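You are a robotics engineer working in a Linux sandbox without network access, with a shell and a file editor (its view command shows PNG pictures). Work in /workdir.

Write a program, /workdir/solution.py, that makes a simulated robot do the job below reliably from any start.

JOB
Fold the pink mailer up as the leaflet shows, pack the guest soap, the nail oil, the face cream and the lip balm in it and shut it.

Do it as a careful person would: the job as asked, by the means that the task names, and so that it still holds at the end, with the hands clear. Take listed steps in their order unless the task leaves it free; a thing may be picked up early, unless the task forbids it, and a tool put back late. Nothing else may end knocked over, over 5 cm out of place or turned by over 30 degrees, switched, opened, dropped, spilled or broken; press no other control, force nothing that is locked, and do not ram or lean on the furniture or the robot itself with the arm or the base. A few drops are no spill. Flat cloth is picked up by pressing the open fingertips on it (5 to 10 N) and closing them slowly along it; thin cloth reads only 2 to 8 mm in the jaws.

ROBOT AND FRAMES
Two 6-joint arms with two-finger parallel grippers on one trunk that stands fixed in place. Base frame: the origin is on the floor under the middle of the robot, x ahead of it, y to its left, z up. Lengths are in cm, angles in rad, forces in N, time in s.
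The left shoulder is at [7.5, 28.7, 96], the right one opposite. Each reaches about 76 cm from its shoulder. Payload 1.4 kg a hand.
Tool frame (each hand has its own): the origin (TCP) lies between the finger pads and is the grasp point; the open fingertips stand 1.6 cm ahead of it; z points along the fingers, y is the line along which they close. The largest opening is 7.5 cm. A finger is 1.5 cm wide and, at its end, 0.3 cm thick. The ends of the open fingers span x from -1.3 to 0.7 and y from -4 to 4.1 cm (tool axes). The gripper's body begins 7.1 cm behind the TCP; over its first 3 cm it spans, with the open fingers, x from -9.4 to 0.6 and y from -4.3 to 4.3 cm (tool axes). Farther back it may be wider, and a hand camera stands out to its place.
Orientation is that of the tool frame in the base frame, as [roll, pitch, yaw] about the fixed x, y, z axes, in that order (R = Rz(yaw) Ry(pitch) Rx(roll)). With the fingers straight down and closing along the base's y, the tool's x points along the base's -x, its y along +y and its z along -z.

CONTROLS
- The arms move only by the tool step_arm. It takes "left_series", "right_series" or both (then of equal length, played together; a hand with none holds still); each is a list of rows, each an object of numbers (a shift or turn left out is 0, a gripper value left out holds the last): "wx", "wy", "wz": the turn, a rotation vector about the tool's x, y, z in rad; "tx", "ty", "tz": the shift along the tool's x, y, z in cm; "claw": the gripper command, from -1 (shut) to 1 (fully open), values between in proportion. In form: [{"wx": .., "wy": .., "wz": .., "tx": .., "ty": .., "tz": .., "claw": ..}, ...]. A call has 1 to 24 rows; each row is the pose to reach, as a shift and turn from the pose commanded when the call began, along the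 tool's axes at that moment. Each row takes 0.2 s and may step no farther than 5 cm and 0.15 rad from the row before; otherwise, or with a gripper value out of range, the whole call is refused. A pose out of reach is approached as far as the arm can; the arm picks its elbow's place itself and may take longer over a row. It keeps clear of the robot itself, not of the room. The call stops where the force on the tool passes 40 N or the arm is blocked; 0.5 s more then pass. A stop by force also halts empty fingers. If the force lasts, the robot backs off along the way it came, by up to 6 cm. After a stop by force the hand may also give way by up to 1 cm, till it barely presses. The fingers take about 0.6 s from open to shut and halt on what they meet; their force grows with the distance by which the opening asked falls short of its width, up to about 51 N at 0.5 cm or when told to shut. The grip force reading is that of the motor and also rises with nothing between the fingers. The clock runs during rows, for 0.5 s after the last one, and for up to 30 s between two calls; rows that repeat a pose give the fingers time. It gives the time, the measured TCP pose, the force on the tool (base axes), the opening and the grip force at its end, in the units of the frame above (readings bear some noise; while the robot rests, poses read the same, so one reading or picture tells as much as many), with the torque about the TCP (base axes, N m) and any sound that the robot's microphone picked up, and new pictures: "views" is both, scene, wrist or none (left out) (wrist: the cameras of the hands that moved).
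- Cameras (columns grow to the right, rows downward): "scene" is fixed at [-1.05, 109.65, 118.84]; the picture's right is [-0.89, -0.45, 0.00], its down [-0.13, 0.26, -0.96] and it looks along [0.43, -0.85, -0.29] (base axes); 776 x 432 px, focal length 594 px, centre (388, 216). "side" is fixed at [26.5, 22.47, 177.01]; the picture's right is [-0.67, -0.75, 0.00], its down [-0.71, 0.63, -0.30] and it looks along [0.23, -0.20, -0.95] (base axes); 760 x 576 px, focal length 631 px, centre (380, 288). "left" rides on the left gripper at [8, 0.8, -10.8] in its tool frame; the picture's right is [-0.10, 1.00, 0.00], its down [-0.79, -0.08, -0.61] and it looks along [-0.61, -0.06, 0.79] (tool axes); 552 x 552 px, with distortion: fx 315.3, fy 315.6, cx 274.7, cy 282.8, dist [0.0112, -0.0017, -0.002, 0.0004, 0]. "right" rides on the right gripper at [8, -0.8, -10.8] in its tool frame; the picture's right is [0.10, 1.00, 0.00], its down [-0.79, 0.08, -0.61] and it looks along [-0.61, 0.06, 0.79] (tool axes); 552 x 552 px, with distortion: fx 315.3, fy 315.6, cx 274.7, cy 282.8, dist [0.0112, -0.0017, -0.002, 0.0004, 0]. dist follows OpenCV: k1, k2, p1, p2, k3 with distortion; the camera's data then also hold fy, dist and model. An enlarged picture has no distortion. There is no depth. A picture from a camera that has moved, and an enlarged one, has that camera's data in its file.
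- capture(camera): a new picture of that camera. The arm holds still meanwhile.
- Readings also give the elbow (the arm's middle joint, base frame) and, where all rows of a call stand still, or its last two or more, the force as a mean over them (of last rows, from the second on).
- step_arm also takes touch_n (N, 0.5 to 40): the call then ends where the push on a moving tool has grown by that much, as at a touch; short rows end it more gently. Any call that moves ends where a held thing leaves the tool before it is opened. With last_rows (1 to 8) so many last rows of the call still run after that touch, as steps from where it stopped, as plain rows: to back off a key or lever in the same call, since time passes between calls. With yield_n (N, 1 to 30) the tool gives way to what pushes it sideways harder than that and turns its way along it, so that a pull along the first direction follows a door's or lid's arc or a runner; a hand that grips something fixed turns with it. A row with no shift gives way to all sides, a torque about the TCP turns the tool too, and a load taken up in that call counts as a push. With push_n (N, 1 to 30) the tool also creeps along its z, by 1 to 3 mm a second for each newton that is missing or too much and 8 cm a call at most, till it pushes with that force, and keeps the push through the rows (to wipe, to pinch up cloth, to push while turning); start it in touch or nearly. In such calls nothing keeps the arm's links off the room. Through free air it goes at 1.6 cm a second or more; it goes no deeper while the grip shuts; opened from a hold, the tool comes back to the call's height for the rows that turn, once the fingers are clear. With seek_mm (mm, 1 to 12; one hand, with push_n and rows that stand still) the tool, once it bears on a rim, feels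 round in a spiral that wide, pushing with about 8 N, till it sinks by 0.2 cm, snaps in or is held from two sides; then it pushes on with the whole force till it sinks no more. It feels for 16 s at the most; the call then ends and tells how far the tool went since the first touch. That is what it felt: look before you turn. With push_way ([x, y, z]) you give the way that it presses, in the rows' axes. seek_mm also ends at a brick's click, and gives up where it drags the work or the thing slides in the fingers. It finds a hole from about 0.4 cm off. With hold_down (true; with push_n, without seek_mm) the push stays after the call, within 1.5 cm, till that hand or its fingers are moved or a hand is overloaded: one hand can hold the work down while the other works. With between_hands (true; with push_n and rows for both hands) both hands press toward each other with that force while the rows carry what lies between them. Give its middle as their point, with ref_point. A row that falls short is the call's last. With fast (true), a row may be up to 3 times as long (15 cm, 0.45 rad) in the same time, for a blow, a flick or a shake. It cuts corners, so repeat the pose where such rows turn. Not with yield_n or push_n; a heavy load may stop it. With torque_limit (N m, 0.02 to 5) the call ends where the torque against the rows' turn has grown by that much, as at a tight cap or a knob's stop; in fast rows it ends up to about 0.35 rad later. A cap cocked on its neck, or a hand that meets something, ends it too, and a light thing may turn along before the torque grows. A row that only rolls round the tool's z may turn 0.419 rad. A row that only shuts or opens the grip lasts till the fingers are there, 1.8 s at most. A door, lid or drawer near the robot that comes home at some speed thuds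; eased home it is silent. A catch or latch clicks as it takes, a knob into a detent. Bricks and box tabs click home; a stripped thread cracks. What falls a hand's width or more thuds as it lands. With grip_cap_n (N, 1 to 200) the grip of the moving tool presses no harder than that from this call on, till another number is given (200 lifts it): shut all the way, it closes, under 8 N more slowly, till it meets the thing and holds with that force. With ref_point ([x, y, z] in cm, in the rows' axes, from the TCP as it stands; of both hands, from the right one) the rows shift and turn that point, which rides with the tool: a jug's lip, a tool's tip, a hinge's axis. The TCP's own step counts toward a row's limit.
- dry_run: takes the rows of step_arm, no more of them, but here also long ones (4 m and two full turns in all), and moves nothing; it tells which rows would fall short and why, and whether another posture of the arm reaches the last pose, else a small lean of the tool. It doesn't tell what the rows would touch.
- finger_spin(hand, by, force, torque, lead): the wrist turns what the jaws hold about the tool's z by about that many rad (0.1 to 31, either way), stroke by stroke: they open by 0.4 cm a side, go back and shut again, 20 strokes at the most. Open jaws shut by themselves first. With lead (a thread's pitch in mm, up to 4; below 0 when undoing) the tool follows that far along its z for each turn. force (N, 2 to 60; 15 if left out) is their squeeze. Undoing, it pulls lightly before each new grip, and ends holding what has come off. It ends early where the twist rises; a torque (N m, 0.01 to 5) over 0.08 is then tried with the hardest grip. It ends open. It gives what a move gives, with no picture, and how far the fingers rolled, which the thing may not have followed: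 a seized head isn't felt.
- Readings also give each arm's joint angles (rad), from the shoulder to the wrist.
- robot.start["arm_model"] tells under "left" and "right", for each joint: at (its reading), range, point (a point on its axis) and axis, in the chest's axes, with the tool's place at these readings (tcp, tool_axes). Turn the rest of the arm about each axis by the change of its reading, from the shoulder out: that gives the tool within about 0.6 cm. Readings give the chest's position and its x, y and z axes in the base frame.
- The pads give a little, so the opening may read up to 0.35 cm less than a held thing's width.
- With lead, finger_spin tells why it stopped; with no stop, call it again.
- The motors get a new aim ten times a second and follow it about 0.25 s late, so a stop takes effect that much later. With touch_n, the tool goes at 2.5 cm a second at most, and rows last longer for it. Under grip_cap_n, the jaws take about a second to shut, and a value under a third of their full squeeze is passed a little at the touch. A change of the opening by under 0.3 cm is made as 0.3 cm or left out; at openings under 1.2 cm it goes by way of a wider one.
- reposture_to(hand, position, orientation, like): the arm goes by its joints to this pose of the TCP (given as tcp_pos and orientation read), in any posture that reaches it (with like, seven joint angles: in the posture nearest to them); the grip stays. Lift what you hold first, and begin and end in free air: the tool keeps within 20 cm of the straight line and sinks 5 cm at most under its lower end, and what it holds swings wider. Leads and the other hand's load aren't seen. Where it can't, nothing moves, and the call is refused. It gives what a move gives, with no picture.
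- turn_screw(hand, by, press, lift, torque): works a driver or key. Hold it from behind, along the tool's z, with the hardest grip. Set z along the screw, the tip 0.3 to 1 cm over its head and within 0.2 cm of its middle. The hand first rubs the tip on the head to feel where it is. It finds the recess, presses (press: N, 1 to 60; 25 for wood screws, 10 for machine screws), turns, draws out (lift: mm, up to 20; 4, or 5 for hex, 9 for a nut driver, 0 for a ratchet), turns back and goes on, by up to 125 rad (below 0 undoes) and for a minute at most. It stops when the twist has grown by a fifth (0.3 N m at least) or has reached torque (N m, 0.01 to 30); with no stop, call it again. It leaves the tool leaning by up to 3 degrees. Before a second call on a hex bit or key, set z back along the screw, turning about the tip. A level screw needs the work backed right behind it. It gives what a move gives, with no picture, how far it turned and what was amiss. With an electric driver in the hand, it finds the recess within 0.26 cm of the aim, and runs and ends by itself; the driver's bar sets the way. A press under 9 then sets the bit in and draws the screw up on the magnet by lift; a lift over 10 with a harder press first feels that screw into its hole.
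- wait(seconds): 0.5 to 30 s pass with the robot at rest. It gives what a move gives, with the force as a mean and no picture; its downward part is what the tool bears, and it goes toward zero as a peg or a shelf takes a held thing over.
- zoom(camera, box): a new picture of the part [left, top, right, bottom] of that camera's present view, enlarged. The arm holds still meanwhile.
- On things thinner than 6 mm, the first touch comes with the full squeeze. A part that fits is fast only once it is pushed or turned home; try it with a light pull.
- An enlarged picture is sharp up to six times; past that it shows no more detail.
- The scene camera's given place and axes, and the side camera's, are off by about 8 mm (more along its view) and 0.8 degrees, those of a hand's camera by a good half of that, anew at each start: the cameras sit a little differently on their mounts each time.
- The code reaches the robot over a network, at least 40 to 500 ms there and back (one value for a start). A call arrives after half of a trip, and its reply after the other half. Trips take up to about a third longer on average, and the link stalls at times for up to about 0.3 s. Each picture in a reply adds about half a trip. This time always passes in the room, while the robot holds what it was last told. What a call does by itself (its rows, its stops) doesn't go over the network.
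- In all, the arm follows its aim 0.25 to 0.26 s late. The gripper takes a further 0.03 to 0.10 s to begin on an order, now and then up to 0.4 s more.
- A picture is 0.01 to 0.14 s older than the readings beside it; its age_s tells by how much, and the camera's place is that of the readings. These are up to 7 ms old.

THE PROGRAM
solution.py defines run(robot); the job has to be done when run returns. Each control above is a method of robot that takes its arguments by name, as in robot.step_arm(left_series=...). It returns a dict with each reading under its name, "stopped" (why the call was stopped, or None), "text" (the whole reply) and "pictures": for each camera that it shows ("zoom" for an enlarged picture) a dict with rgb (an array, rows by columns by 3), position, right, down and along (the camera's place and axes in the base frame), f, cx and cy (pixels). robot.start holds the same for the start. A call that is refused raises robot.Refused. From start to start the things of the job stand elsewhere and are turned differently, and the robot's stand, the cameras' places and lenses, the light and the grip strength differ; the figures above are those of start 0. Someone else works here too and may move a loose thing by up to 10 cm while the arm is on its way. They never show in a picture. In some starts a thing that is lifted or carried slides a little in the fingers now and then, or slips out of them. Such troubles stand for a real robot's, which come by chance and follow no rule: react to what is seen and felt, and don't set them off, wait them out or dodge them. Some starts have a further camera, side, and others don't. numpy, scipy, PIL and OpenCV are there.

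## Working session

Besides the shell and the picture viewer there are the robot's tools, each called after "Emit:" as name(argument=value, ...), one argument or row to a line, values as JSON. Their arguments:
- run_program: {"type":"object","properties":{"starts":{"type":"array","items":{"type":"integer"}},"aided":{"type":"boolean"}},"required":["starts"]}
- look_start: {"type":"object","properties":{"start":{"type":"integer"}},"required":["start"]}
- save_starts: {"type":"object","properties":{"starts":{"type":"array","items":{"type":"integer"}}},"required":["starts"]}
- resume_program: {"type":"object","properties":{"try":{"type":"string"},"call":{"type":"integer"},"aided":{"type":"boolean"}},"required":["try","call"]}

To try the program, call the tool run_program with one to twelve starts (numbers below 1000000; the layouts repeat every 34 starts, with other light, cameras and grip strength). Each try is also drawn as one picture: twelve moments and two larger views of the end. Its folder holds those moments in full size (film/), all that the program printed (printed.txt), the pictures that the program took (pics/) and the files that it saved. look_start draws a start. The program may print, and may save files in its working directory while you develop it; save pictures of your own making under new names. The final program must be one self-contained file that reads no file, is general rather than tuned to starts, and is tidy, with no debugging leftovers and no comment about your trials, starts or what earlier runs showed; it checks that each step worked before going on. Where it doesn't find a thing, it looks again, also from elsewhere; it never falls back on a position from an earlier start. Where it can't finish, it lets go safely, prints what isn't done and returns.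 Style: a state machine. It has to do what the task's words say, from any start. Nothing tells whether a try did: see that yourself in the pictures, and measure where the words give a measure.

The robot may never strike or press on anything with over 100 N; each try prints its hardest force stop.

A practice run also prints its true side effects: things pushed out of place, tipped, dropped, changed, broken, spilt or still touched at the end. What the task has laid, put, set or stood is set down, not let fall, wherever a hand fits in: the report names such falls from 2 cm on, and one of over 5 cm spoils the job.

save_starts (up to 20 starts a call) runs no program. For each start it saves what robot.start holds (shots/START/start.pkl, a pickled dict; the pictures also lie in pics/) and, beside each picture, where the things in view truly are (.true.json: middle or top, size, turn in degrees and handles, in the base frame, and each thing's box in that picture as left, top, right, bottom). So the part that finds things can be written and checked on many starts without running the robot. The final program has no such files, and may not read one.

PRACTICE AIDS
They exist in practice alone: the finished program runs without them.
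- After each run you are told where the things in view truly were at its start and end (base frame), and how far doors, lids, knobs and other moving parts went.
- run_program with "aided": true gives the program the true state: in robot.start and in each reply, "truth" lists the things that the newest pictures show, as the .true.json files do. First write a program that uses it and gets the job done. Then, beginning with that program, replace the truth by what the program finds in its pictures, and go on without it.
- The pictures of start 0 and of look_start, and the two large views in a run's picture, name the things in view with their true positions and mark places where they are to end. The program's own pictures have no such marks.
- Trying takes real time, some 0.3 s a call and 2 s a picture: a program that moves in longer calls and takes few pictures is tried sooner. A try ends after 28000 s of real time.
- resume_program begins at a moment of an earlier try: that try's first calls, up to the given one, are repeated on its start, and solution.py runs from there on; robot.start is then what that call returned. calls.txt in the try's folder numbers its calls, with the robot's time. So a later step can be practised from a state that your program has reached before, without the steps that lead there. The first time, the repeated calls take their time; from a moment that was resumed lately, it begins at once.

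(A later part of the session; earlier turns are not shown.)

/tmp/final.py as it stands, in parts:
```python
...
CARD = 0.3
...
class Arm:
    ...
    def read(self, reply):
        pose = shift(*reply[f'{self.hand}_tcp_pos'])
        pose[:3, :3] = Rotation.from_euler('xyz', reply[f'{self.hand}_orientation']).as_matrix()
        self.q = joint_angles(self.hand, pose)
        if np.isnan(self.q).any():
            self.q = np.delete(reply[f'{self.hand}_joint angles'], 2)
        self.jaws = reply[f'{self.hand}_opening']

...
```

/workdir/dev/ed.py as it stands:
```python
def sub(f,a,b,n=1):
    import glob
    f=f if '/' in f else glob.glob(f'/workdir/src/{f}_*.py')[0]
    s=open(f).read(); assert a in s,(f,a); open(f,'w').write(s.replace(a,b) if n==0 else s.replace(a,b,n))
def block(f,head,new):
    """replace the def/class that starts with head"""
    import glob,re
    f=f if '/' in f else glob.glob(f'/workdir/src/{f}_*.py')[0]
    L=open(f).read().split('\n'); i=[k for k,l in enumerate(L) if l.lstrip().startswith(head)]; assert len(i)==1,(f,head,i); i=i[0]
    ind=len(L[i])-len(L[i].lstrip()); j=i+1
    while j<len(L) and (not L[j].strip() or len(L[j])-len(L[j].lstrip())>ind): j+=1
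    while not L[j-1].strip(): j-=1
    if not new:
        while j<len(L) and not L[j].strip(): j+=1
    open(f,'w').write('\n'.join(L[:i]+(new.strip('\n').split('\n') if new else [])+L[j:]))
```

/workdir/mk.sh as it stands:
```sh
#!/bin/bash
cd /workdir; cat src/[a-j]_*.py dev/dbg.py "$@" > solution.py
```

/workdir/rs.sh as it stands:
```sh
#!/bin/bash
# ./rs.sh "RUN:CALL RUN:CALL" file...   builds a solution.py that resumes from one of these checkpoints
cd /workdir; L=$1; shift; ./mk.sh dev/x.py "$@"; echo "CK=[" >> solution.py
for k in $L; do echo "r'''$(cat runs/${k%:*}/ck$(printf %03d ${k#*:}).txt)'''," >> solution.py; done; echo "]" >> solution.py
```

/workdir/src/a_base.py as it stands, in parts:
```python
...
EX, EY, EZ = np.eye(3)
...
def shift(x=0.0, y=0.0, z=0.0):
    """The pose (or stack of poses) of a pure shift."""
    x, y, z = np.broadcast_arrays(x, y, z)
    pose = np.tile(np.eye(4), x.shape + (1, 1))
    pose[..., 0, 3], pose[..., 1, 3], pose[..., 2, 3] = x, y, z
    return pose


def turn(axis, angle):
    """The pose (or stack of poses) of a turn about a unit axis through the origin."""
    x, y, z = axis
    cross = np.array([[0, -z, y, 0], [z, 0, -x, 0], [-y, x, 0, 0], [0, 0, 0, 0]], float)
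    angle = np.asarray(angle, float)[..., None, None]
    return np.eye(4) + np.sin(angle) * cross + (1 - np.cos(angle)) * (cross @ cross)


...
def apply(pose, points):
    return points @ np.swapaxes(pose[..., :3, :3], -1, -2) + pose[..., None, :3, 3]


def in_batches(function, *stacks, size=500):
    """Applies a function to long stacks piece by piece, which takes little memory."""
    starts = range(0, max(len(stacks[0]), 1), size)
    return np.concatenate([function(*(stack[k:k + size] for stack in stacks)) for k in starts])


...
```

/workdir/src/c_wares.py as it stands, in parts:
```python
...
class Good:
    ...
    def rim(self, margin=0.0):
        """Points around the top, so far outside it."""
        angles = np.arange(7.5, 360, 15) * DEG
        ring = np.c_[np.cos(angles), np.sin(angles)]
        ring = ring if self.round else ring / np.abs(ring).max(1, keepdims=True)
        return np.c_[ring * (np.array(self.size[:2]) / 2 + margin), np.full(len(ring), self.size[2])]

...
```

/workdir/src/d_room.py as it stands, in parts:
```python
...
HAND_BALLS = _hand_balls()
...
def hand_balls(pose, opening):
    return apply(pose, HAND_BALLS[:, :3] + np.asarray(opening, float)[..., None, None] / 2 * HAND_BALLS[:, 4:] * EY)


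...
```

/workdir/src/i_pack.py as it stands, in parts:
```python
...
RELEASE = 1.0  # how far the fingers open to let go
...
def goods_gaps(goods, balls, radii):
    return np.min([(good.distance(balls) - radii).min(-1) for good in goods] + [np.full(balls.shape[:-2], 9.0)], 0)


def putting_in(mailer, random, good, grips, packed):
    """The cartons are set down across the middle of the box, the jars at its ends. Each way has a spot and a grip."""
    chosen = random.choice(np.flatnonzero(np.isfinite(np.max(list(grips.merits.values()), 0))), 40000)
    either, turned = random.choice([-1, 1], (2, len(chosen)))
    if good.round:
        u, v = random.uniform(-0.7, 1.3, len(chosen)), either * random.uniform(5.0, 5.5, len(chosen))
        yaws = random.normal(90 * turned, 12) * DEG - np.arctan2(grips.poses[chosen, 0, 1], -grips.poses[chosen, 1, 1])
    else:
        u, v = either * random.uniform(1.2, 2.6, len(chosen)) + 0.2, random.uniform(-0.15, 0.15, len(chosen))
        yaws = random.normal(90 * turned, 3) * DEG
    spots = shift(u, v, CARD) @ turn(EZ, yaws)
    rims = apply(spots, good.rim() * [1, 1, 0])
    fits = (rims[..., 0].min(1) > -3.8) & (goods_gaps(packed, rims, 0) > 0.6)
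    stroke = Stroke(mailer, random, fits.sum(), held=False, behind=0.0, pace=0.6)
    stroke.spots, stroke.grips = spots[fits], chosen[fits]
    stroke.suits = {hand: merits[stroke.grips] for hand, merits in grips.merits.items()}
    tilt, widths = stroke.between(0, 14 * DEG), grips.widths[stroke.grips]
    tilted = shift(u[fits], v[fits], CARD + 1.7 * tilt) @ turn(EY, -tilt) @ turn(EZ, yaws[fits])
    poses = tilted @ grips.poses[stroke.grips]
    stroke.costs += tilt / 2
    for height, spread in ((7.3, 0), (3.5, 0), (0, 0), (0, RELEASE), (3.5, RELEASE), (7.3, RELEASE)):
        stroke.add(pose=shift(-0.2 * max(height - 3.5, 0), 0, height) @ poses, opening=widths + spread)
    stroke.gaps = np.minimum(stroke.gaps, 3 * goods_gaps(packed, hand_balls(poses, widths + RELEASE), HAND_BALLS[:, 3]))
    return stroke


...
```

```bash
cd /workdir && for s in 39 40 42 43 45 56; do echo == $s; python dev/sum.py 075 $s | cut -c1-130 | sed -n '/tuck/,$p' | head -24; done; sed -n 518,556p src/f_strokes.py
```

```text
== 39
pack nail oil locate take packed pack face cream locate take packed pack lip balm locate take packed tuck carry > 520  (47 12 0) 
[r-0.55 @520] > 536  tuck=58
wing l carry > 547  (35 2 0) 
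[l-0.71 @547] > 568  lw=87
wing r [r-0.77 @568] > 589  tuck=54 rw=15
wing r [r-0.95 @589] > 610  rw=88
shutting carry > 621  (38 4 24) 
[l-0.70 @621] > 636  tuck=98 lw=112 rw=108 lid=84 ERR lid-7 lw+23 rw+19
lid [l0.00 @636] > 646  tuck=94 ERR lid-9 lw+23 rw+19
END 648 1880.9 clicks 4 cpu 269 {'left': array([0.
== 40
pack face cream locate take packed pack lip balm locate take packed tuck carry > 466  (43 14 10) 
[r-0.60 @466] > 481  tuck=57
wing l [l-0.99 @481] > 502  lw=89
wing r carry > 513  (36 6 18) 
[r-0.81 @513] > 534  rw=92
shutting [l-0.40 @534] > 549  tuck=96 rw=112 lid=83 ERR rw+21
lid [l0.00 @549] > 560  tuck=101 lw=112 ERR lid-8 lw+23 rw+21
END 562 1732.2 clicks 4 cpu 254 {'left': array([0.
== 42
[r-0.56 @479] > 496  tuck=57
wing l [l-0.75 @496] > 517  lw=88
wing r carry > 529  (35 7 9) 
[r-0.72 @529] > 550  rw=90
shutting carry > 561  (40 6 31) 
[l-0.35 @561] > 575  tuck=98 lid=82 ERR lid-9
lid [l0.00 @575] > 585  lw=112 rw=88 ERR lid-9 tuck+10
lid [l0.00 @585] > 595  rw=85 ERR lid-10 lw+22 rw-5
END 597 1833.0 clicks 4 cpu 264 {'left': array([0.
== 43
[r-0.57 @549] > 565  tuck=57
wing l carry > 576  (33 3 -1) 
[l-0.73 @576] > 597  lw=90
wing r [r-0.82 @597] T:610 right lost card; > 616  (32 4 -7) tuck=49 lid=4 rw=12
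wing r carry > 627  (33 5 17) 
[r-0.65 @627] > 648  lid=0 rw=87 ERR  (0.32 -0.04 0.0)
shutting carry > 659  (36 2 23) 
[l-0.37 @659] > 677  tuck=115 lw=109 lid=84 ERR lid-7 lw+20
lid [l0.00 @677] > 691 n4 lid=89 tuck=96 ERR tuck+7 lw+20
END 693 2125.7 clicks 4 cpu 462 {'left': array([0.
== 45
[r-0.46 @444] > 460  tuck=58
wing l carry > 471  (41 4 -7) 
[l-0.88 @471] > 492  lw=87
wing r carry > 504  (39 -0 7) 
[r-0.74 @504] > 525  rw=91
shutting carry > 536  (46 2 60) 
[l-0.34 @536] > 553  tuck=89 lw=112 lid=88 ERR lw+23
lid [l0.00 @553] > 564  lid=82 tuck=92 rw=112 ERR lid-9 lw+23
END 566 1772.1 clicks 4 cpu 251 {'left': array([0.
== 56
[r-0.50 @511] > 526  tuck=57 ERR  (-0.85 0.26 0.3)
wing l [l-0.78 @526] > 547  lw=86 ERR  (-0.84 0.12 0.0)
wing r carry > 560  (32 11 10)  ERR  (-0.86 0.08 0.7)
[r-0.74 @560] > 582  rw=93 ERR  (-0.75 0.19 0.2)
wing l [l-0.43 @582] > 599  lw=93 ERR  (-0.75 0.15 0.7)
shutting carry > 610  (41 14 52)  ERR  (-0.84 0.30 0.2)
[l-0.22 @610] > 627  tuck=87 lw=108 lid=81 ERR lid-11 (-0.82 0.44 0.2)
lid [l0.00 @627] > 637  lid=90 tuck=82 ERR tuck-6 lw+14 (-0.93 0.30 0.3)
END 639 1931.2 clicks 4 cpu 326 {'left': array([0.
    stroke.move(start, tip + 3 + 3j, lean, WIDE)
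    stroke.move(start, tip + 8 + 7j, lean, WIDE, pace=1.4)
    return stroke


def folding_tuck(mailer, random, angle, dwell):
    """The fingers take the tuck and turn it, while they keep the lid upright."""
    stroke, start = Pinch(mailer, random, 3000), mailer['tuck']
    stroke.holding = holding_front
    rest = max(rest_angle(angle, dwell), start)
    stroke.take('tuck', spot(27.45, stroke.between(-6, 6), 0), EX, (-85, 85), 3.2, 4.5)
    for now in steps(start, angle, 20):
        stroke.move(mailer.changed({'tuck': now}), force=1.3 * effort(start, now) * EX, dwell=dwell * (now == angle))
    for now in steps(angle, rest, 25):
        stroke.move(mailer.changed({'tuck': now}), force=1.3 * effort(rest, now) * EX)
    return stroke.leave()


def folding_wing(mailer, random, side, angle, dwell):
    """A wing is pushed near the lid's crease, where that bears the push."""
    stroke = pushing(mailer, random, f'{side} wing', 3.9, (16.2, 17.0), angle, dwell, True)
    stroke.holding = holding_front
    return stroke


def backing(work):
    """Both fingertips stand behind the back wall."""
    stroke = Stroke(work.mailer, work.random, 3000, touched=('back', 'lid'), behind=2.5, opening=WIDE, pace=0.7)
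    lean, pitch, twist = stroke.between(-25, 25), stroke.between(5, 70), stroke.either(0, 180)
    for gap, raised in ((2.5, 3), (1.2, 0), (0.1, 0)):
        at = spot(5.83 + gap + 0.6 * np.cos(pitch * DEG), 0, 4.7 - np.abs(lean) / 16 + raised)
        stroke.add(pose=hand_pose(at, 0, lean, pitch, twist))
    stroke.hold_during(work.keys, 0)
    stroke.add(pose=stroke.keys[0].pose)
    return stroke


def shutting(mailer, random):
    """The fingers straddle the tuck's crease and lead the tuck in behind the front wall; the rear one presses it down.
```

```bash
cd /workdir && cat > /tmp/fx.py <<'EOF'
exec(open('/workdir/dev/ed.py').read())
sub('i','''    spots = shift(u, v, CARD) @ turn(EZ, yaws)
    rims = apply(spots, good.rim() * [1, 1, 0])
    fits = (rims[..., 0].min(1) > -3.8) & (goods_gaps(packed, rims, 0) > 0.6)
''','''
    def vacant(spots):
        rims = apply(spots, good.rim() * [1, 1, 0])
        return (rims[..., 0].min(1) > -3.8) & (goods_gaps(packed, rims, 0) > 0.6)

    def finger_gaps(poses, openings):
        return goods_gaps(packed, hand_balls(poses, openings), HAND_BALLS[:, 3])

    spots = shift(u, v, CARD) @ turn(EZ, yaws)
    fits = in_batches(vacant, spots)
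''')
sub('i',"3 * goods_gaps(packed, hand_balls(poses, widths + RELEASE), HAND_BALLS[:, 3]))","3 * in_batches(finger_gaps, poses, widths + RELEASE))")
EOF
python /tmp/fx.py; python dev/lint.py; echo "STOP='fold_tuck'" > /tmp/stop.py; ./rs.sh 075_start39:444 /tmp/stop.py; rm -f /tmp/mem/log.txt; timeout 570 python dev/mem.py 5 2>&1 | cut -c1-160 | tail -30; grep -v "^      \." /tmp/mem/log.txt | grep -i "trouble\|error\|PACKED\|END" | cut -c1-150 | head -30
```

```text
used once: ['__getitem__', '__name__']
long []
base [56, 117]
pack_goods view held 1 extra 41 after 11 [79, 164]
pack_goods grips held 20 extra 28 after 21 [82, 180]
pack_goods putting_in held 21 extra 27 after 32 [104, 180]
pack_goods confirm held 34 extra 41 after 34 [109, 203]
pack_goods carry held 33 extra 42 after 33 [109, 203]
pack_goods look held 33 extra 50 after 33 [119, 214]
pack_goods pack held 1 extra 82 after 21 [119, 214]
pack_goods pack held 21 extra 52 after 22 [118, 216]
pack_goods putting_in held 22 extra 42 after 46 [124, 216]
pack_goods pack held 22 extra 64 after 25 [129, 226]
pack_goods pack held 25 extra 56 after 27 [151, 226]
stopped at fold_tuck
  PACKED 481 nail oil [-1.6  0.1  0.3] yaw 90
  PACKED 497 face cream [1.2 5.4 0.3] yaw -82
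  PACKED 512 lip balm [ 1.3 -5.2  0.3] yaw 169
END 512 126.39999999988682 clicks 4 cpu 31 {'left': array([0.23, 0.59, 0.49, 0.56, 0.45, 0.39]), 'right': array([0.2 , 0.71, 0.47, 0.41, 0.43, 0.35])}
```

```bash
cd /workdir && cat src/[a-j]_*.py > solution.py && cp solution.py dev/final_076.py && rm -rf dev/src_bak076 && cp -r src dev/src_bak076 && timeout 60 python -c "import solution"; du -sh runs; df -h /workdir | tail -1
```

```text
5.5G	runs
/dev/vda        252G  7.1G   75G   9% /
```

Emit:
run_program(
  starts=[23,24,25,26,27,28],
)

```text
start 23: the program ran to its end; ended at 1856 s after 609 calls; force stops 0; side effects: none; picture: runs/076_start23/film.png
truly, at the start (base frame, cm): pink mailer middle [42.5, 21.0, 74.1], turned -108.0 degrees; guest soap middle [36.1, -25.8, 75.6], turned 74.0 degrees; pink mailer inside top [42.9, 20.9, 74.3], turned -108.0 degrees; nail oil middle [48.0, -20.6, 75.8], turned 74.0 degrees; face cream middle [38.5, -17.5, 75.9], turned 74.0 degrees; lip balm middle [45.6, -28.9, 75.4], turned 74.0 degrees; pink mailer right front ear middle [31.0, 12.6, 74.1], turned to -0.0 degrees (shut 90.0, open 0.0); pink mailer right outer wall middle [38.8, 9.3, 74.1], turned to -0.0 degrees (shut 90.0, open 0.0); pink mailer right wall top middle [37.9, 6.2, 74.1], turned to 0.0 degrees (shut 90.0, open 0.0); pink mailer right inner wall middle [36.9, 3.2, 74.1], turned to 0.0 degrees (shut 90.0, open 0.0); pink mailer front wall middle [34.4, 23.6, 74.1], turned to 0.0 degrees (shut 90.0, open 0.0); pink mailer right back ear middle [47.1, 7.5, 74.1], turned to 0.0 degrees (shut 90.0, open 0.0); pink mailer back wall middle [50.7, 18.4, 74.1], turned to -0.0 degrees (shut 90.0, open 0.0); gift goods board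 middle [42.1, -23.2, 74.3], turned 74.0 degrees; pink mailer right lid wing middle [55.7, 6.0, 74.1], turned to 0.0 degrees (shut 90.0, open 0.0); pink mailer left front ear middle [38.0, 34.5, 74.1], turned to -0.0 degrees (shut 90.0, open 0.0)
truly, at the end (base frame, cm): pink mailer middle [38.8, 7.7, 74.1], turned -68.0 degrees; guest soap middle [37.5, 6.8, 75.3], turned 111.0 degrees; nail oil middle [41.0, 8.5, 75.5], turned 112.0 degrees; lip balm middle [37.7, 12.9, 75.1], turned -153.0 degrees; gift goods board middle [42.1, -23.2, 74.3], turned 74.0 degrees; pink mailer left wall top middle [35.4, 16.1, 79.9], turned to 94.3 degrees (shut 90.0, open 0.0); pink mailer left outer wall middle [35.3, 16.4, 77.1], turned to 89.5 degrees (shut 90.0, open 0.0); pink mailer left back ear middle [38.3, 17.2, 76.9], turned to 89.5 degrees (shut 90.0, open 0.0); pink mailer left lid wing middle [35.7, 15.3, 77.6], turned to 90.0 degrees (shut 90.0, open 0.0); pink mailer left front ear middle [32.4, 14.9, 77.0], turned to 89.5 degrees (shut 90.0, open 0.0); pink mailer left inner wall middle [35.5, 15.7, 77.1], turned to 85.0 degrees (shut 90.0, open 0.0); pink mailer right wall top middle [42.2, -0.6, 79.9], turned to 92.7 degrees (shut 90.0, open 0.0); pink mailer right front ear middle [39.2, -1.8, 77.0], turned to 89.5 degrees (shut 90.0, open 0.0)
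truly, parts that move: pink mailer right front ear turns from 90 (shut) to 0 (open) degrees: -0 at the start, -0.1 to 147.5 on the way, 89.5 at the end; pink mailer right outer wall turns from 90 (shut) to 0 (open) degrees: -0 at the start, -0 to 90.5 on the way, 89.5 at the end; pink mailer right wall top turns from 90 (shut) to 0 (open) degrees: 0 at the start, 0 to 98.1 on the way, 92.7 at the end; pink mailer right inner wall turns from 90 (shut) to 0 (open) degrees: 0 at the start, 0 to 121 on the way, 86.6 at the end; pink mailer front wall turns from 90 (shut) to 0 (open) degrees: 0 at the start, -1.7 to 131.6 on the way, 89.2 at the end; pink mailer right back ear turns from 90 (shut) to 0 (open) degrees: 0 at the start, -1.6 to 141.3 on the way, 89.5 at the end; pink mailer back wall turns from 90 (shut) to 0 (open) degrees: -0 at the start, -0 to 91.3 on the way, 91.3 at the end; pink mailer right lid wing turns from 90 (shut) to 0 (open) degrees: 0 at the start, 0 to 146.9 on the way, 88.9 at the end
The mailer is folded, packed and shut.

start 24: the program ran to its end; ended at 1745 s after 585 calls; force stops 0; side effects: none; picture: runs/076_start24/film.png
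truly, at the start (base frame, cm): pink mailer middle [48.1, 23.5, 74.1], turned -31.0 degrees; guest soap middle [46.1, -19.0, 75.6], turned -61.0 degrees; pink mailer inside top [48.3, 23.9, 74.3], turned -31.0 degrees; nail oil middle [41.3, -31.2, 75.8], turned -61.0 degrees; face cream middle [50.3, -26.6, 75.9], turned -61.0 degrees; lip balm middle [37.2, -23.5, 75.4], turned -61.0 degrees; pink mailer left front ear middle [33.9, 22.3, 74.1], turned to -0.0 degrees (shut 90.0, open 0.0); pink mailer front wall middle [43.7, 16.2, 74.1], turned to 0.0 degrees (shut 90.0, open 0.0); pink mailer left outer wall middle [37.6, 29.9, 74.1], turned to -0.0 degrees (shut 90.0, open 0.0); pink mailer left wall top middle [34.8, 31.6, 74.1], turned to -0.0 degrees (shut 90.0, open 0.0); gift goods board middle [43.7, -25.1, 74.3], turned -61.0 degrees; pink mailer left inner wall middle [32.1, 33.2, 74.1], turned to 0.0 degrees (shut 90.0, open 0.0); pink mailer right front ear middle [53.5, 10.4, 74.1], turned to -0.0 degrees (shut 90.0, open 0.0); pink mailer left back ear middle [42.6, 36.7, 74.1], turned to 0.0 degrees (shut 90.0, open 0.0); pink mailer right outer wall middle [58.6, 17.2, 74.1], turned to -0.0 degrees (shut 90.0, open 0.0); pink mailer back wall middle [52.5, 30.9, 74.1], turned to -0.0 degrees (shut 90.0, open 0.0)
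truly, at the end (base frame, cm): pink mailer middle [42.2, 9.4, 74.1], turned -43.0 degrees; guest soap middle [41.7, 8.2, 75.3], turned -43.0 degrees; nail oil middle [44.1, 10.8, 75.5], turned -44.0 degrees; face cream middle [38.9, 13.9, 75.6], turned 110.0 degrees; lip balm middle [46.8, 6.6, 75.1], turned 105.0 degrees; gift goods board middle [43.7, -25.1, 74.3], turned -61.0 degrees; pink mailer left wall top middle [35.7, 15.6, 79.9], turned to 93.5 degrees (shut 90.0, open 0.0); pink mailer left back ear middle [37.8, 17.8, 76.9], turned to 89.5 degrees (shut 90.0, open 0.0); pink mailer left outer wall middle [35.5, 15.8, 77.1], turned to 89.5 degrees (shut 90.0, open 0.0); pink mailer left lid wing middle [36.3, 15.1, 77.6], turned to 88.9 degrees (shut 90.0, open 0.0); pink mailer left inner wall middle [36.0, 15.3, 77.1], turned to 85.8 degrees (shut 90.0, open 0.0)
truly, parts that move: pink mailer left front ear turns from 90 (shut) to 0 (open) degrees: -0 at the start, -1.1 to 146.2 on the way, 89.5 at the end; pink mailer front wall turns from 90 (shut) to 0 (open) degrees: 0 at the start, -0.1 to 134.8 on the way, 89.2 at the end; pink mailer left outer wall turns from 90 (shut) to 0 (open) degrees: -0 at the start, -0 to 90.5 on the way, 89.5 at the end; pink mailer left wall top turns from 90 (shut) to 0 (open) degrees: -0 at the start, -0 to 98 on the way, 93.5 at the end; pink mailer left inner wall turns from 90 (shut) to 0 (open) degrees: 0 at the start, 0 to 119.5 on the way, 85.8 at the end; pink mailer right front ear turns from 90 (shut) to 0 (open) degrees: -0 at the start, -1.1 to 148.5 on the way, 89.5 at the end; pink mailer left back ear turns from 90 (shut) to 0 (open) degrees: 0 at the start, -1.3 to 140.8 on the way, 89.5 at the end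; pink mailer right outer wall turns from 90 (shut) to 0 (open) degrees: -0 at the start, -0 to 90.4 on the way, 89.5 at the end
The mailer is folded, packed and shut.

start 25: the program ran to its end; ended at 1843 s after 633 calls; force stops 0; side effects: none; picture: runs/076_start25/film.png
truly, at the start (base frame, cm): pink mailer middle [40.6, 21.0, 74.1], turned -115.0 degrees; guest soap middle [51.4, -10.8, 75.6], turned -45.0 degrees; pink mailer inside top [41.0, 20.9, 74.3], turned -115.0 degrees; nail oil middle [50.3, -23.8, 75.8], turned -45.0 degrees; face cream middle [57.6, -16.9, 75.9], turned -45.0 degrees; lip balm middle [44.1, -17.7, 75.4], turned -45.0 degrees; pink mailer right front ear middle [28.1, 14.3, 74.1], turned to -0.0 degrees (shut 90.0, open 0.0); pink mailer right inner wall middle [32.6, 4.2, 74.1], turned to 0.0 degrees (shut 90.0, open 0.0); pink mailer right wall top middle [34.0, 7.1, 74.1], turned to 0.0 degrees (shut 90.0, open 0.0); pink mailer right outer wall middle [35.4, 10.0, 74.1], turned to -0.0 degrees (shut 90.0, open 0.0); pink mailer right back ear middle [43.3, 7.1, 74.1], turned to 0.0 degrees (shut 90.0, open 0.0); pink mailer front wall middle [32.9, 24.7, 74.1], turned to 0.0 degrees (shut 90.0, open 0.0); pink mailer back wall middle [48.4, 17.4, 74.1], turned to -0.0 degrees (shut 90.0, open 0.0); pink mailer right lid wing middle [51.6, 4.4, 74.1], turned to 0.0 degrees (shut 90.0, open 0.0); pink mailer left front ear middle [38.0, 35.0, 74.1], turned to -0.0 degrees (shut 90.0, open 0.0); pink mailer lid middle [55.9, 13.8, 74.1], turned to -0.0 degrees (shut 90.0, open 0.0)
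truly, at the end (base frame, cm): pink mailer middle [36.2, 6.7, 74.1], turned -69.0 degrees; guest soap middle [38.1, 7.1, 75.3], turned -70.0 degrees; nail oil middle [34.3, 5.9, 75.5], turned -70.0 degrees; face cream middle [35.1, 12.1, 75.6], turned 74.0 degrees; lip balm middle [38.9, 2.1, 75.1], turned -46.0 degrees; pink mailer left wall top middle [33.0, 15.1, 79.9], turned to 94.6 degrees (shut 90.0, open 0.0); gift goods board middle [50.8, -17.4, 74.3], turned -45.0 degrees; pink mailer left outer wall middle [32.9, 15.5, 77.1], turned to 89.5 degrees (shut 90.0, open 0.0); pink mailer left back ear middle [35.9, 16.2, 76.9], turned to 89.5 degrees (shut 90.0, open 0.0); pink mailer right wall top middle [39.3, -1.7, 79.9], turned to 93.9 degrees (shut 90.0, open 0.0); pink mailer left lid wing middle [33.3, 14.4, 77.6], turned to 90.8 degrees (shut 90.0, open 0.0); pink mailer left inner wall middle [33.1, 14.8, 77.0], turned to 84.7 degrees (shut 90.0, open 0.0); pink mailer left front ear middle [30.0, 14.0, 77.0], turned to 89.5 degrees (shut 90.0, open 0.0)
truly, parts that move: pink mailer right front ear turns from 90 (shut) to 0 (open) degrees: -0 at the start, -0.1 to 142.9 on the way, 89.5 at the end; pink mailer right inner wall turns from 90 (shut) to 0 (open) degrees: 0 at the start, -0.8 to 114.5 on the way, 85.4 at the end; pink mailer right wall top turns from 90 (shut) to 0 (open) degrees: 0 at the start, -0.7 to 98.1 on the way, 93.9 at the end; pink mailer right outer wall turns from 90 (shut) to 0 (open) degrees: -0 at the start, -0.3 to 90.4 on the way, 89.5 at the end; pink mailer right back ear turns from 90 (shut) to 0 (open) degrees: 0 at the start, -4.1 to 139.9 on the way, 89.5 at the end; pink mailer front wall turns from 90 (shut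) to 0 (open) degrees: 0 at the start, -0.1 to 127.1 on the way, 89.2 at the end; pink mailer back wall turns from 90 (shut) to 0 (open) degrees: -0 at the start, -0 to 91.3 on the way, 91.2 at the end; pink mailer right lid wing turns from 90 (shut) to 0 (open) degrees: 0 at the start, 0 to 152.8 on the way, 90.4 at the end
The mailer is folded, packed and shut.

start 26: the program ran to its end; ended at 2148 s after 713 calls; force stops 0; side effects: none; picture: runs/076_start26/film.png
truly, at the start (base frame, cm): pink mailer middle [45.9, 31.7, 74.1], turned -132.0 degrees; guest soap middle [52.5, -25.0, 75.6], turned 93.0 degrees; pink mailer inside top [46.2, 31.4, 74.3], turned -132.0 degrees; nail oil middle [62.0, -16.2, 75.8], turned 93.0 degrees; face cream middle [52.0, -16.3, 75.9], turned 93.0 degrees; lip balm middle [62.5, -24.9, 75.4], turned 93.0 degrees; pink mailer right inner wall middle [33.4, 17.8, 74.1], turned to 0.0 degrees (shut 90.0, open 0.0); pink mailer right wall top middle [35.5, 20.2, 74.1], turned to 0.0 degrees (shut 90.0, open 0.0); pink mailer right outer wall middle [37.7, 22.6, 74.1], turned to -0.0 degrees (shut 90.0, open 0.0); pink mailer right back ear middle [44.4, 17.5, 74.1], turned to 0.0 degrees (shut 90.0, open 0.0); pink mailer right front ear middle [31.9, 28.8, 74.1], turned to -0.0 degrees (shut 90.0, open 0.0); pink mailer right lid wing middle [51.6, 12.6, 74.1], turned to 0.0 degrees (shut 90.0, open 0.0); pink mailer back wall middle [52.2, 26.0, 74.1], turned to -0.0 degrees (shut 90.0, open 0.0); pink mailer front wall middle [39.5, 37.4, 74.1], turned to 0.0 degrees (shut 90.0, open 0.0); pink mailer lid middle [58.5, 20.4, 74.1], turned to -0.0 degrees (shut 90.0, open 0.0); pink mailer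 tuck flap middle [64.4, 15.0, 74.1], turned to -0.0 degrees (shut 90.0, open 0.0)
truly, at the end (base frame, cm): pink mailer middle [39.3, 5.1, 74.1], turned -54.0 degrees; guest soap middle [41.0, 6.5, 75.3], turned 126.0 degrees; nail oil middle [37.7, 4.2, 75.5], turned 126.0 degrees; face cream middle [36.3, 9.6, 75.6], turned -163.0 degrees; lip balm middle [43.1, 1.3, 75.1], turned -145.0 degrees; pink mailer left wall top middle [34.0, 12.4, 79.9], turned to 93.6 degrees (shut 90.0, open 0.0); pink mailer right front ear middle [42.0, -4.1, 77.0], turned to 89.5 degrees (shut 90.0, open 0.0); pink mailer right wall top middle [44.6, -2.2, 79.9], turned to 93.6 degrees (shut 90.0, open 0.0); gift goods board middle [57.2, -20.6, 74.3], turned 93.0 degrees
truly, parts that move: pink mailer right inner wall turns from 90 (shut) to 0 (open) degrees: 0 at the start, -0.1 to 122.6 on the way, 85.7 at the end; pink mailer right wall top turns from 90 (shut) to 0 (open) degrees: 0 at the start, -0.2 to 94.9 on the way, 93.6 at the end; pink mailer right outer wall turns from 90 (shut) to 0 (open) degrees: -0 at the start, -0 to 90.5 on the way, 89.5 at the end; pink mailer right back ear turns from 90 (shut) to 0 (open) degrees: 0 at the start, -1.6 to 140.9 on the way, 89.5 at the end; pink mailer right front ear turns from 90 (shut) to 0 (open) degrees: -0 at the start, -1.1 to 145.5 on the way, 89.5 at the end; pink mailer right lid wing turns from 90 (shut) to 0 (open) degrees: 0 at the start, -0.2 to 150 on the way, 88.9 at the end; pink mailer back wall turns from 90 (shut) to 0 (open) degrees: -0 at the start, -0 to 91.3 on the way, 91.3 at the end; pink mailer front wall turns from 90 (shut) to 0 (open) degrees: 0 at the start, -1.7 to 135.1 on the way, 89.2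 at the end
The mailer is folded, packed and shut.

start 27: the program ran to its end; ended at 1909 s after 595 calls; force stops 0; side effects: none; picture: runs/076_start27/film.png
truly, at the start (base frame, cm): pink mailer middle [47.5, 18.3, 74.1], turned -21.0 degrees; guest soap middle [34.3, -20.6, 75.6], turned 77.0 degrees; pink mailer inside top [47.6, 18.7, 74.3], turned -21.0 degrees; nail oil middle [46.0, -14.7, 75.8], turned 77.0 degrees; face cream middle [36.3, -12.2, 75.9], turned 77.0 degrees; lip balm middle [44.0, -23.1, 75.4], turned 77.0 degrees; pink mailer left front ear middle [33.8, 14.6, 74.1], turned to -0.0 degrees (shut 90.0, open 0.0); pink mailer front wall middle [44.4, 10.4, 74.1], turned to 0.0 degrees (shut 90.0, open 0.0); pink mailer left outer wall middle [36.1, 22.7, 74.1], turned to -0.0 degrees (shut 90.0, open 0.0); pink mailer left wall top middle [33.0, 23.9, 74.1], turned to -0.0 degrees (shut 90.0, open 0.0); pink mailer left inner wall middle [30.1, 25.0, 74.1], turned to 0.0 degrees (shut 90.0, open 0.0); gift goods board middle [40.2, -17.7, 74.3], turned 77.0 degrees; pink mailer left back ear middle [39.8, 30.3, 74.1], turned to 0.0 degrees (shut 90.0, open 0.0); pink mailer right front ear middle [55.2, 6.3, 74.1], turned to -0.0 degrees (shut 90.0, open 0.0); pink mailer back wall middle [50.6, 26.3, 74.1], turned to -0.0 degrees (shut 90.0, open 0.0); pink mailer right outer wall middle [58.9, 13.9, 74.1], turned to -0.0 degrees (shut 90.0, open 0.0)
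truly, at the end (base frame, cm): pink mailer middle [36.8, 10.3, 74.1], turned -47.0 degrees; guest soap middle [36.4, 9.8, 75.3], turned 132.0 degrees; nail oil middle [39.1, 12.2, 75.5], turned 129.0 degrees; face cream middle [40.7, 6.7, 75.6], turned 85.0 degrees; lip balm middle [34.4, 14.9, 75.1], turned 101.0 degrees; gift goods board middle [40.2, -17.7, 74.3], turned 77.0 degrees; pink mailer left wall top middle [30.6, 16.9, 79.9], turned to 92.7 degrees (shut 90.0, open 0.0); pink mailer left back ear middle [32.9, 19.0, 76.9], turned to 89.5 degrees (shut 90.0, open 0.0); pink mailer left outer wall middle [30.4, 17.2, 77.1], turned to 89.5 degrees (shut 90.0, open 0.0); pink mailer left lid wing middle [31.2, 16.4, 77.6], turned to 88.9 degrees (shut 90.0, open 0.0); pink mailer left inner wall middle [30.9, 16.6, 77.1], turned to 86.6 degrees (shut 90.0, open 0.0); pink mailer left front ear middle [28.3, 14.7, 76.9], turned to 89.5 degrees (shut 90.0, open 0.0)
truly, parts that move: pink mailer left front ear turns from 90 (shut) to 0 (open) degrees: -0 at the start, -3.4 to 141.6 on the way, 89.5 at the end; pink mailer front wall turns from 90 (shut) to 0 (open) degrees: 0 at the start, -1.4 to 136.3 on the way, 89.4 at the end; pink mailer left outer wall turns from 90 (shut) to 0 (open) degrees: -0 at the start, -0 to 90.4 on the way, 89.5 at the end; pink mailer left wall top turns from 90 (shut) to 0 (open) degrees: -0 at the start, -0.2 to 99.3 on the way, 92.7 at the end; pink mailer left inner wall turns from 90 (shut) to 0 (open) degrees: 0 at the start, 0 to 110.1 on the way, 86.6 at the end; pink mailer left back ear turns from 90 (shut) to 0 (open) degrees: 0 at the start, -2.4 to 139.2 on the way, 89.5 at the end; pink mailer right front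 ear turns from 90 (shut) to 0 (open) degrees: -0 at the start, -3.4 to 144.8 on the way, 89.5 at the end; pink mailer back wall turns from 90 (shut) to 0 (open) degrees: -0 at the start, -0 to 91.3 on the way, 90.9 at the end
The mailer is folded, packed and shut.

start 28: the program ran to its end; ended at 957 s after 151 calls; force stops 0; side effects: none; picture: runs/076_start28/film.png
truly, at the start (base frame, cm): pink mailer middle [49.4, 33.6, 74.1], turned -77.0 degrees; guest soap middle [67.1, -10.3, 75.6], turned -109.0 degrees; pink mailer inside top [49.7, 33.7, 74.3], turned -77.0 degrees; nail oil middle [54.9, -15.0, 75.8], turned -109.0 degrees; face cream middle [64.3, -18.5, 75.9], turned -109.0 degrees; lip balm middle [57.7, -6.8, 75.4], turned -109.0 degrees; pink mailer right front ear middle [43.8, 20.5, 74.1], turned to -0.0 degrees (shut 90.0, open 0.0); pink mailer front wall middle [41.0, 31.7, 74.1], turned to 0.0 degrees (shut 90.0, open 0.0); pink mailer right outer wall middle [52.1, 21.7, 74.1], turned to -0.0 degrees (shut 90.0, open 0.0); pink mailer right wall top middle [52.9, 18.5, 74.1], turned to 0.0 degrees (shut 90.0, open 0.0); pink mailer right inner wall middle [53.6, 15.5, 74.1], turned to 0.0 degrees (shut 90.0, open 0.0); pink mailer left front ear middle [38.6, 42.9, 74.1], turned to -0.0 degrees (shut 90.0, open 0.0); pink mailer right back ear middle [60.2, 24.4, 74.1], turned to 0.0 degrees (shut 90.0, open 0.0); pink mailer back wall middle [57.7, 35.6, 74.1], turned to -0.0 degrees (shut 90.0, open 0.0); pink mailer left outer wall middle [46.6, 45.6, 74.1], turned to -0.0 degrees (shut 90.0, open 0.0); pink mailer left wall top middle [45.8, 48.7, 74.1], turned to 0.0 degrees (shut 90.0, open 0.0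)
truly, at the end (base frame, cm): pink mailer middle [49.4, 33.6, 74.1], turned -77.0 degrees; guest soap middle [67.1, -10.3, 75.6], turned -109.0 degrees; pink mailer inside top [49.7, 33.7, 74.3], turned -77.0 degrees; nail oil middle [54.9, -15.0, 75.8], turned -109.0 degrees; face cream middle [64.3, -18.5, 75.9], turned -109.0 degrees; lip balm middle [57.7, -6.8, 75.4], turned -109.0 degrees; pink mailer left front ear middle [38.6, 42.9, 74.1], turned to -0.0 degrees (shut 90.0, open 0.0); pink mailer front wall middle [41.0, 31.7, 74.1], turned to 0.0 degrees (shut 90.0, open 0.0); pink mailer left wall top middle [45.8, 48.7, 74.1], turned to 0.0 degrees (shut 90.0, open 0.0); pink mailer left inner wall middle [45.1, 51.8, 74.1], turned to 0.0 degrees (shut 90.0, open 0.0); pink mailer left outer wall middle [46.6, 45.6, 74.1], turned to -0.0 degrees (shut 90.0, open 0.0); pink mailer left back ear middle [54.9, 46.7, 74.1], turned to 0.0 degrees (shut 90.0, open 0.0); pink mailer right front ear middle [43.8, 20.5, 74.1], turned to -0.0 degrees (shut 90.0, open 0.0)
truly, parts that move: pink mailer right front ear turns from 90 (shut) to 0 (open) degrees: -0 at the start, -0 to -0 on the way, -0 at the end; pink mailer front wall turns from 90 (shut) to 0 (open) degrees: 0 at the start, 0 to 0 on the way, 0 at the end; pink mailer right outer wall turns from 90 (shut) to 0 (open) degrees: -0 at the start, -0 to -0 on the way, -0 at the end; pink mailer right wall top turns from 90 (shut) to 0 (open) degrees: 0 at the start, 0 to 0 on the way, 0 at the end; pink mailer right inner wall turns from 90 (shut) to 0 (open) degrees: 0 at the start, 0 to 0 on the way, 0 at the end; pink mailer left front ear turns from 90 (shut) to 0 (open) degrees: -0 at the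 start, -0 to -0 on the way, -0 at the end; pink mailer right back ear turns from 90 (shut) to 0 (open) degrees: 0 at the start, 0 to 0 on the way, 0 at the end; pink mailer back wall turns from 90 (shut) to 0 (open) degrees: -0 at the start, -0 to -0 on the way, -0 at the end
Stopped at break_creases (the hands cannot get at the mailer): the mailer is not folded up; the guest soap is not packed; the nail oil is not packed; the face cream is not packed; the lip balm is not packed; the mailer is not shut.
```

```bash
cd /workdir; ls runs | tail -3; cat runs/076_start28/printed.txt; tail -5 runs/076_start28/calls.txt; ls shots
```

```text
076_start26
076_start27
076_start28
Stopped at break_creases (the hands cannot get at the mailer): the mailer is not folded up; the guest soap is not packed; the nail oil is not packed; the face cream is not packed; the lip balm is not packed; the mailer is not shut.
147 917.6 s capture
148 917.9 s capture
149 950.7 s step_arm
150 956.2 s step_arm
151 957.4 s step_arm
0
1
10
11
12
13
14
15
16
17
18
19
2
20
21
22
3
4
5
6
7
8
9
```

View /workdir/runs/076_start28/film.png

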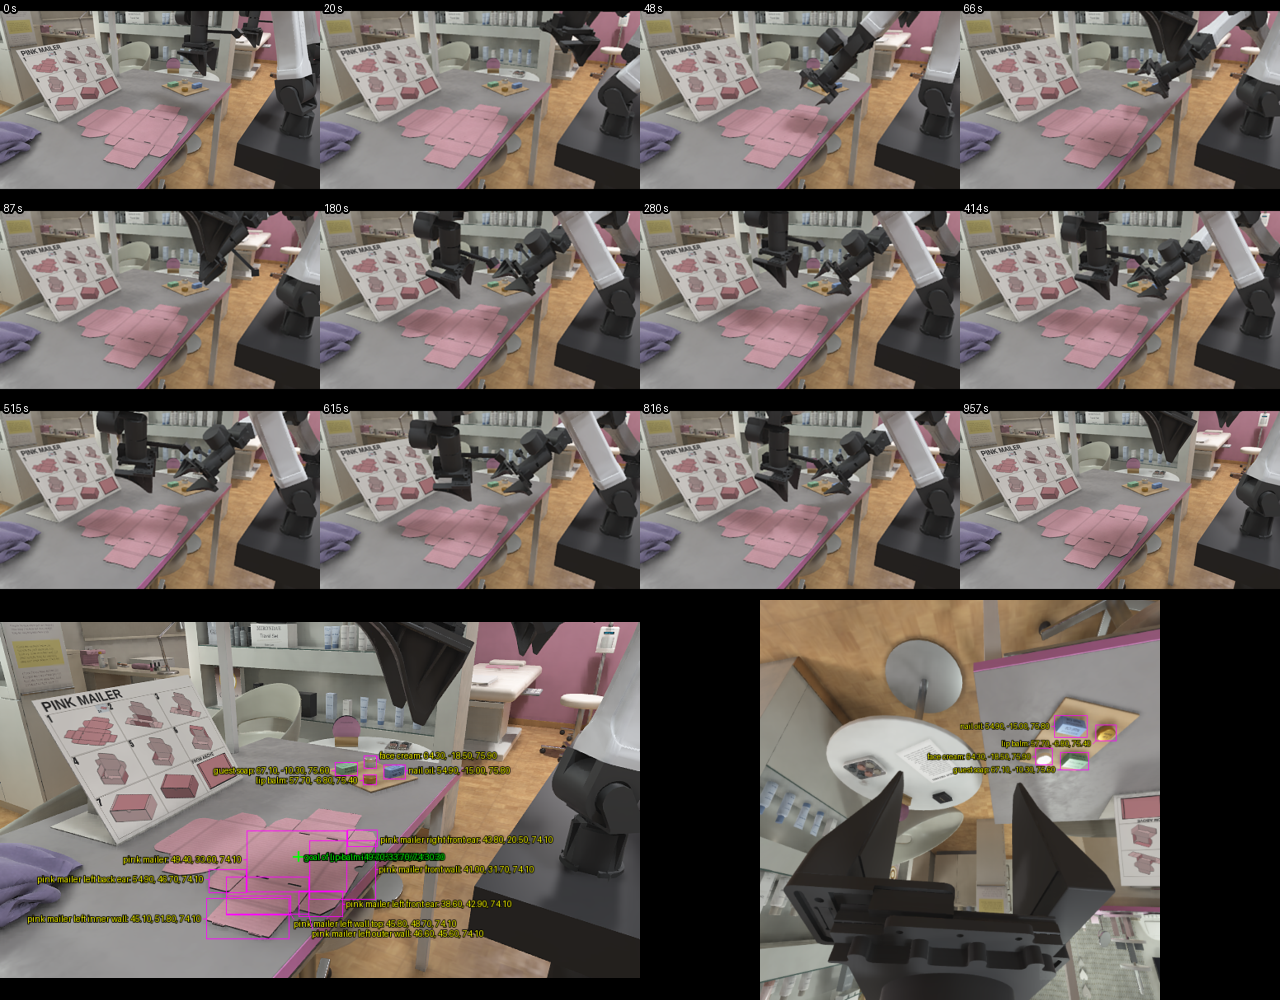

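```bash
cd /workdir && echo "STOP='break_creases'" > /tmp/stop.py; ./mk.sh dev/x.py /tmp/stop.py
```

```text
(no output)
```

Emit:
run_program(
  starts=[28],
  aided=true,
)

```text
start 28: the program ran to its end; ended at 110 s after 52 calls; force stops 0; side effects: none; picture: runs/077_start28/film.png
truly, at the start (base frame, cm): pink mailer middle [49.4, 33.6, 74.1], turned -77.0 degrees; guest soap middle [67.1, -10.3, 75.6], turned -109.0 degrees; pink mailer inside top [49.7, 33.7, 74.3], turned -77.0 degrees; nail oil middle [54.9, -15.0, 75.8], turned -109.0 degrees; face cream middle [64.3, -18.5, 75.9], turned -109.0 degrees; lip balm middle [57.7, -6.8, 75.4], turned -109.0 degrees; pink mailer right front ear middle [43.8, 20.5, 74.1], turned to -0.0 degrees (shut 90.0, open 0.0); pink mailer front wall middle [41.0, 31.7, 74.1], turned to 0.0 degrees (shut 90.0, open 0.0); pink mailer right outer wall middle [52.1, 21.7, 74.1], turned to -0.0 degrees (shut 90.0, open 0.0); pink mailer right wall top middle [52.9, 18.5, 74.1], turned to 0.0 degrees (shut 90.0, open 0.0); pink mailer right inner wall middle [53.6, 15.5, 74.1], turned to 0.0 degrees (shut 90.0, open 0.0); pink mailer left front ear middle [38.6, 42.9, 74.1], turned to -0.0 degrees (shut 90.0, open 0.0); pink mailer right back ear middle [60.2, 24.4, 74.1], turned to 0.0 degrees (shut 90.0, open 0.0); pink mailer back wall middle [57.7, 35.6, 74.1], turned to -0.0 degrees (shut 90.0, open 0.0); pink mailer left outer wall middle [46.6, 45.6, 74.1], turned to -0.0 degrees (shut 90.0, open 0.0); pink mailer left wall top middle [45.8, 48.7, 74.1], turned to 0.0 degrees (shut 90.0, open 0.0)
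truly, at the end (base frame, cm): pink mailer middle [49.4, 33.6, 74.1], turned -77.0 degrees; guest soap middle [67.1, -10.3, 75.6], turned -109.0 degrees; pink mailer inside top [49.7, 33.7, 74.3], turned -77.0 degrees; nail oil middle [54.9, -15.0, 75.8], turned -109.0 degrees; face cream middle [64.3, -18.5, 75.9], turned -109.0 degrees; lip balm middle [57.7, -6.8, 75.4], turned -109.0 degrees; pink mailer left front ear middle [38.6, 42.9, 74.1], turned to -0.0 degrees (shut 90.0, open 0.0); pink mailer front wall middle [41.0, 31.7, 74.1], turned to 0.0 degrees (shut 90.0, open 0.0); pink mailer left wall top middle [45.8, 48.7, 74.1], turned to 0.0 degrees (shut 90.0, open 0.0); pink mailer left inner wall middle [45.1, 51.8, 74.1], turned to 0.0 degrees (shut 90.0, open 0.0); pink mailer left outer wall middle [46.6, 45.6, 74.1], turned to -0.0 degrees (shut 90.0, open 0.0); gift goods board middle [61.0, -12.6, 74.3], turned -109.0 degrees; pink mailer left back ear middle [54.9, 46.7, 74.1], turned to 0.0 degrees (shut 90.0, open 0.0)
truly, parts that move: pink mailer right front ear turns from 90 (shut) to 0 (open) degrees: -0 at the start, -0 to -0 on the way, -0 at the end; pink mailer front wall turns from 90 (shut) to 0 (open) degrees: 0 at the start, 0 to 0 on the way, 0 at the end; pink mailer right outer wall turns from 90 (shut) to 0 (open) degrees: -0 at the start, -0 to -0 on the way, -0 at the end; pink mailer right wall top turns from 90 (shut) to 0 (open) degrees: 0 at the start, 0 to 0 on the way, 0 at the end; pink mailer right inner wall turns from 90 (shut) to 0 (open) degrees: 0 at the start, 0 to 0 on the way, 0 at the end; pink mailer left front ear turns from 90 (shut) to 0 (open) degrees: -0 at the start, -0 to -0 on the way, -0 at the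 end; pink mailer right back ear turns from 90 (shut) to 0 (open) degrees: 0 at the start, 0 to 0 on the way, 0 at the end; pink mailer back wall turns from 90 (shut) to 0 (open) degrees: -0 at the start, -0 to -0 on the way, -0 at the end
stopped at break_creases
```

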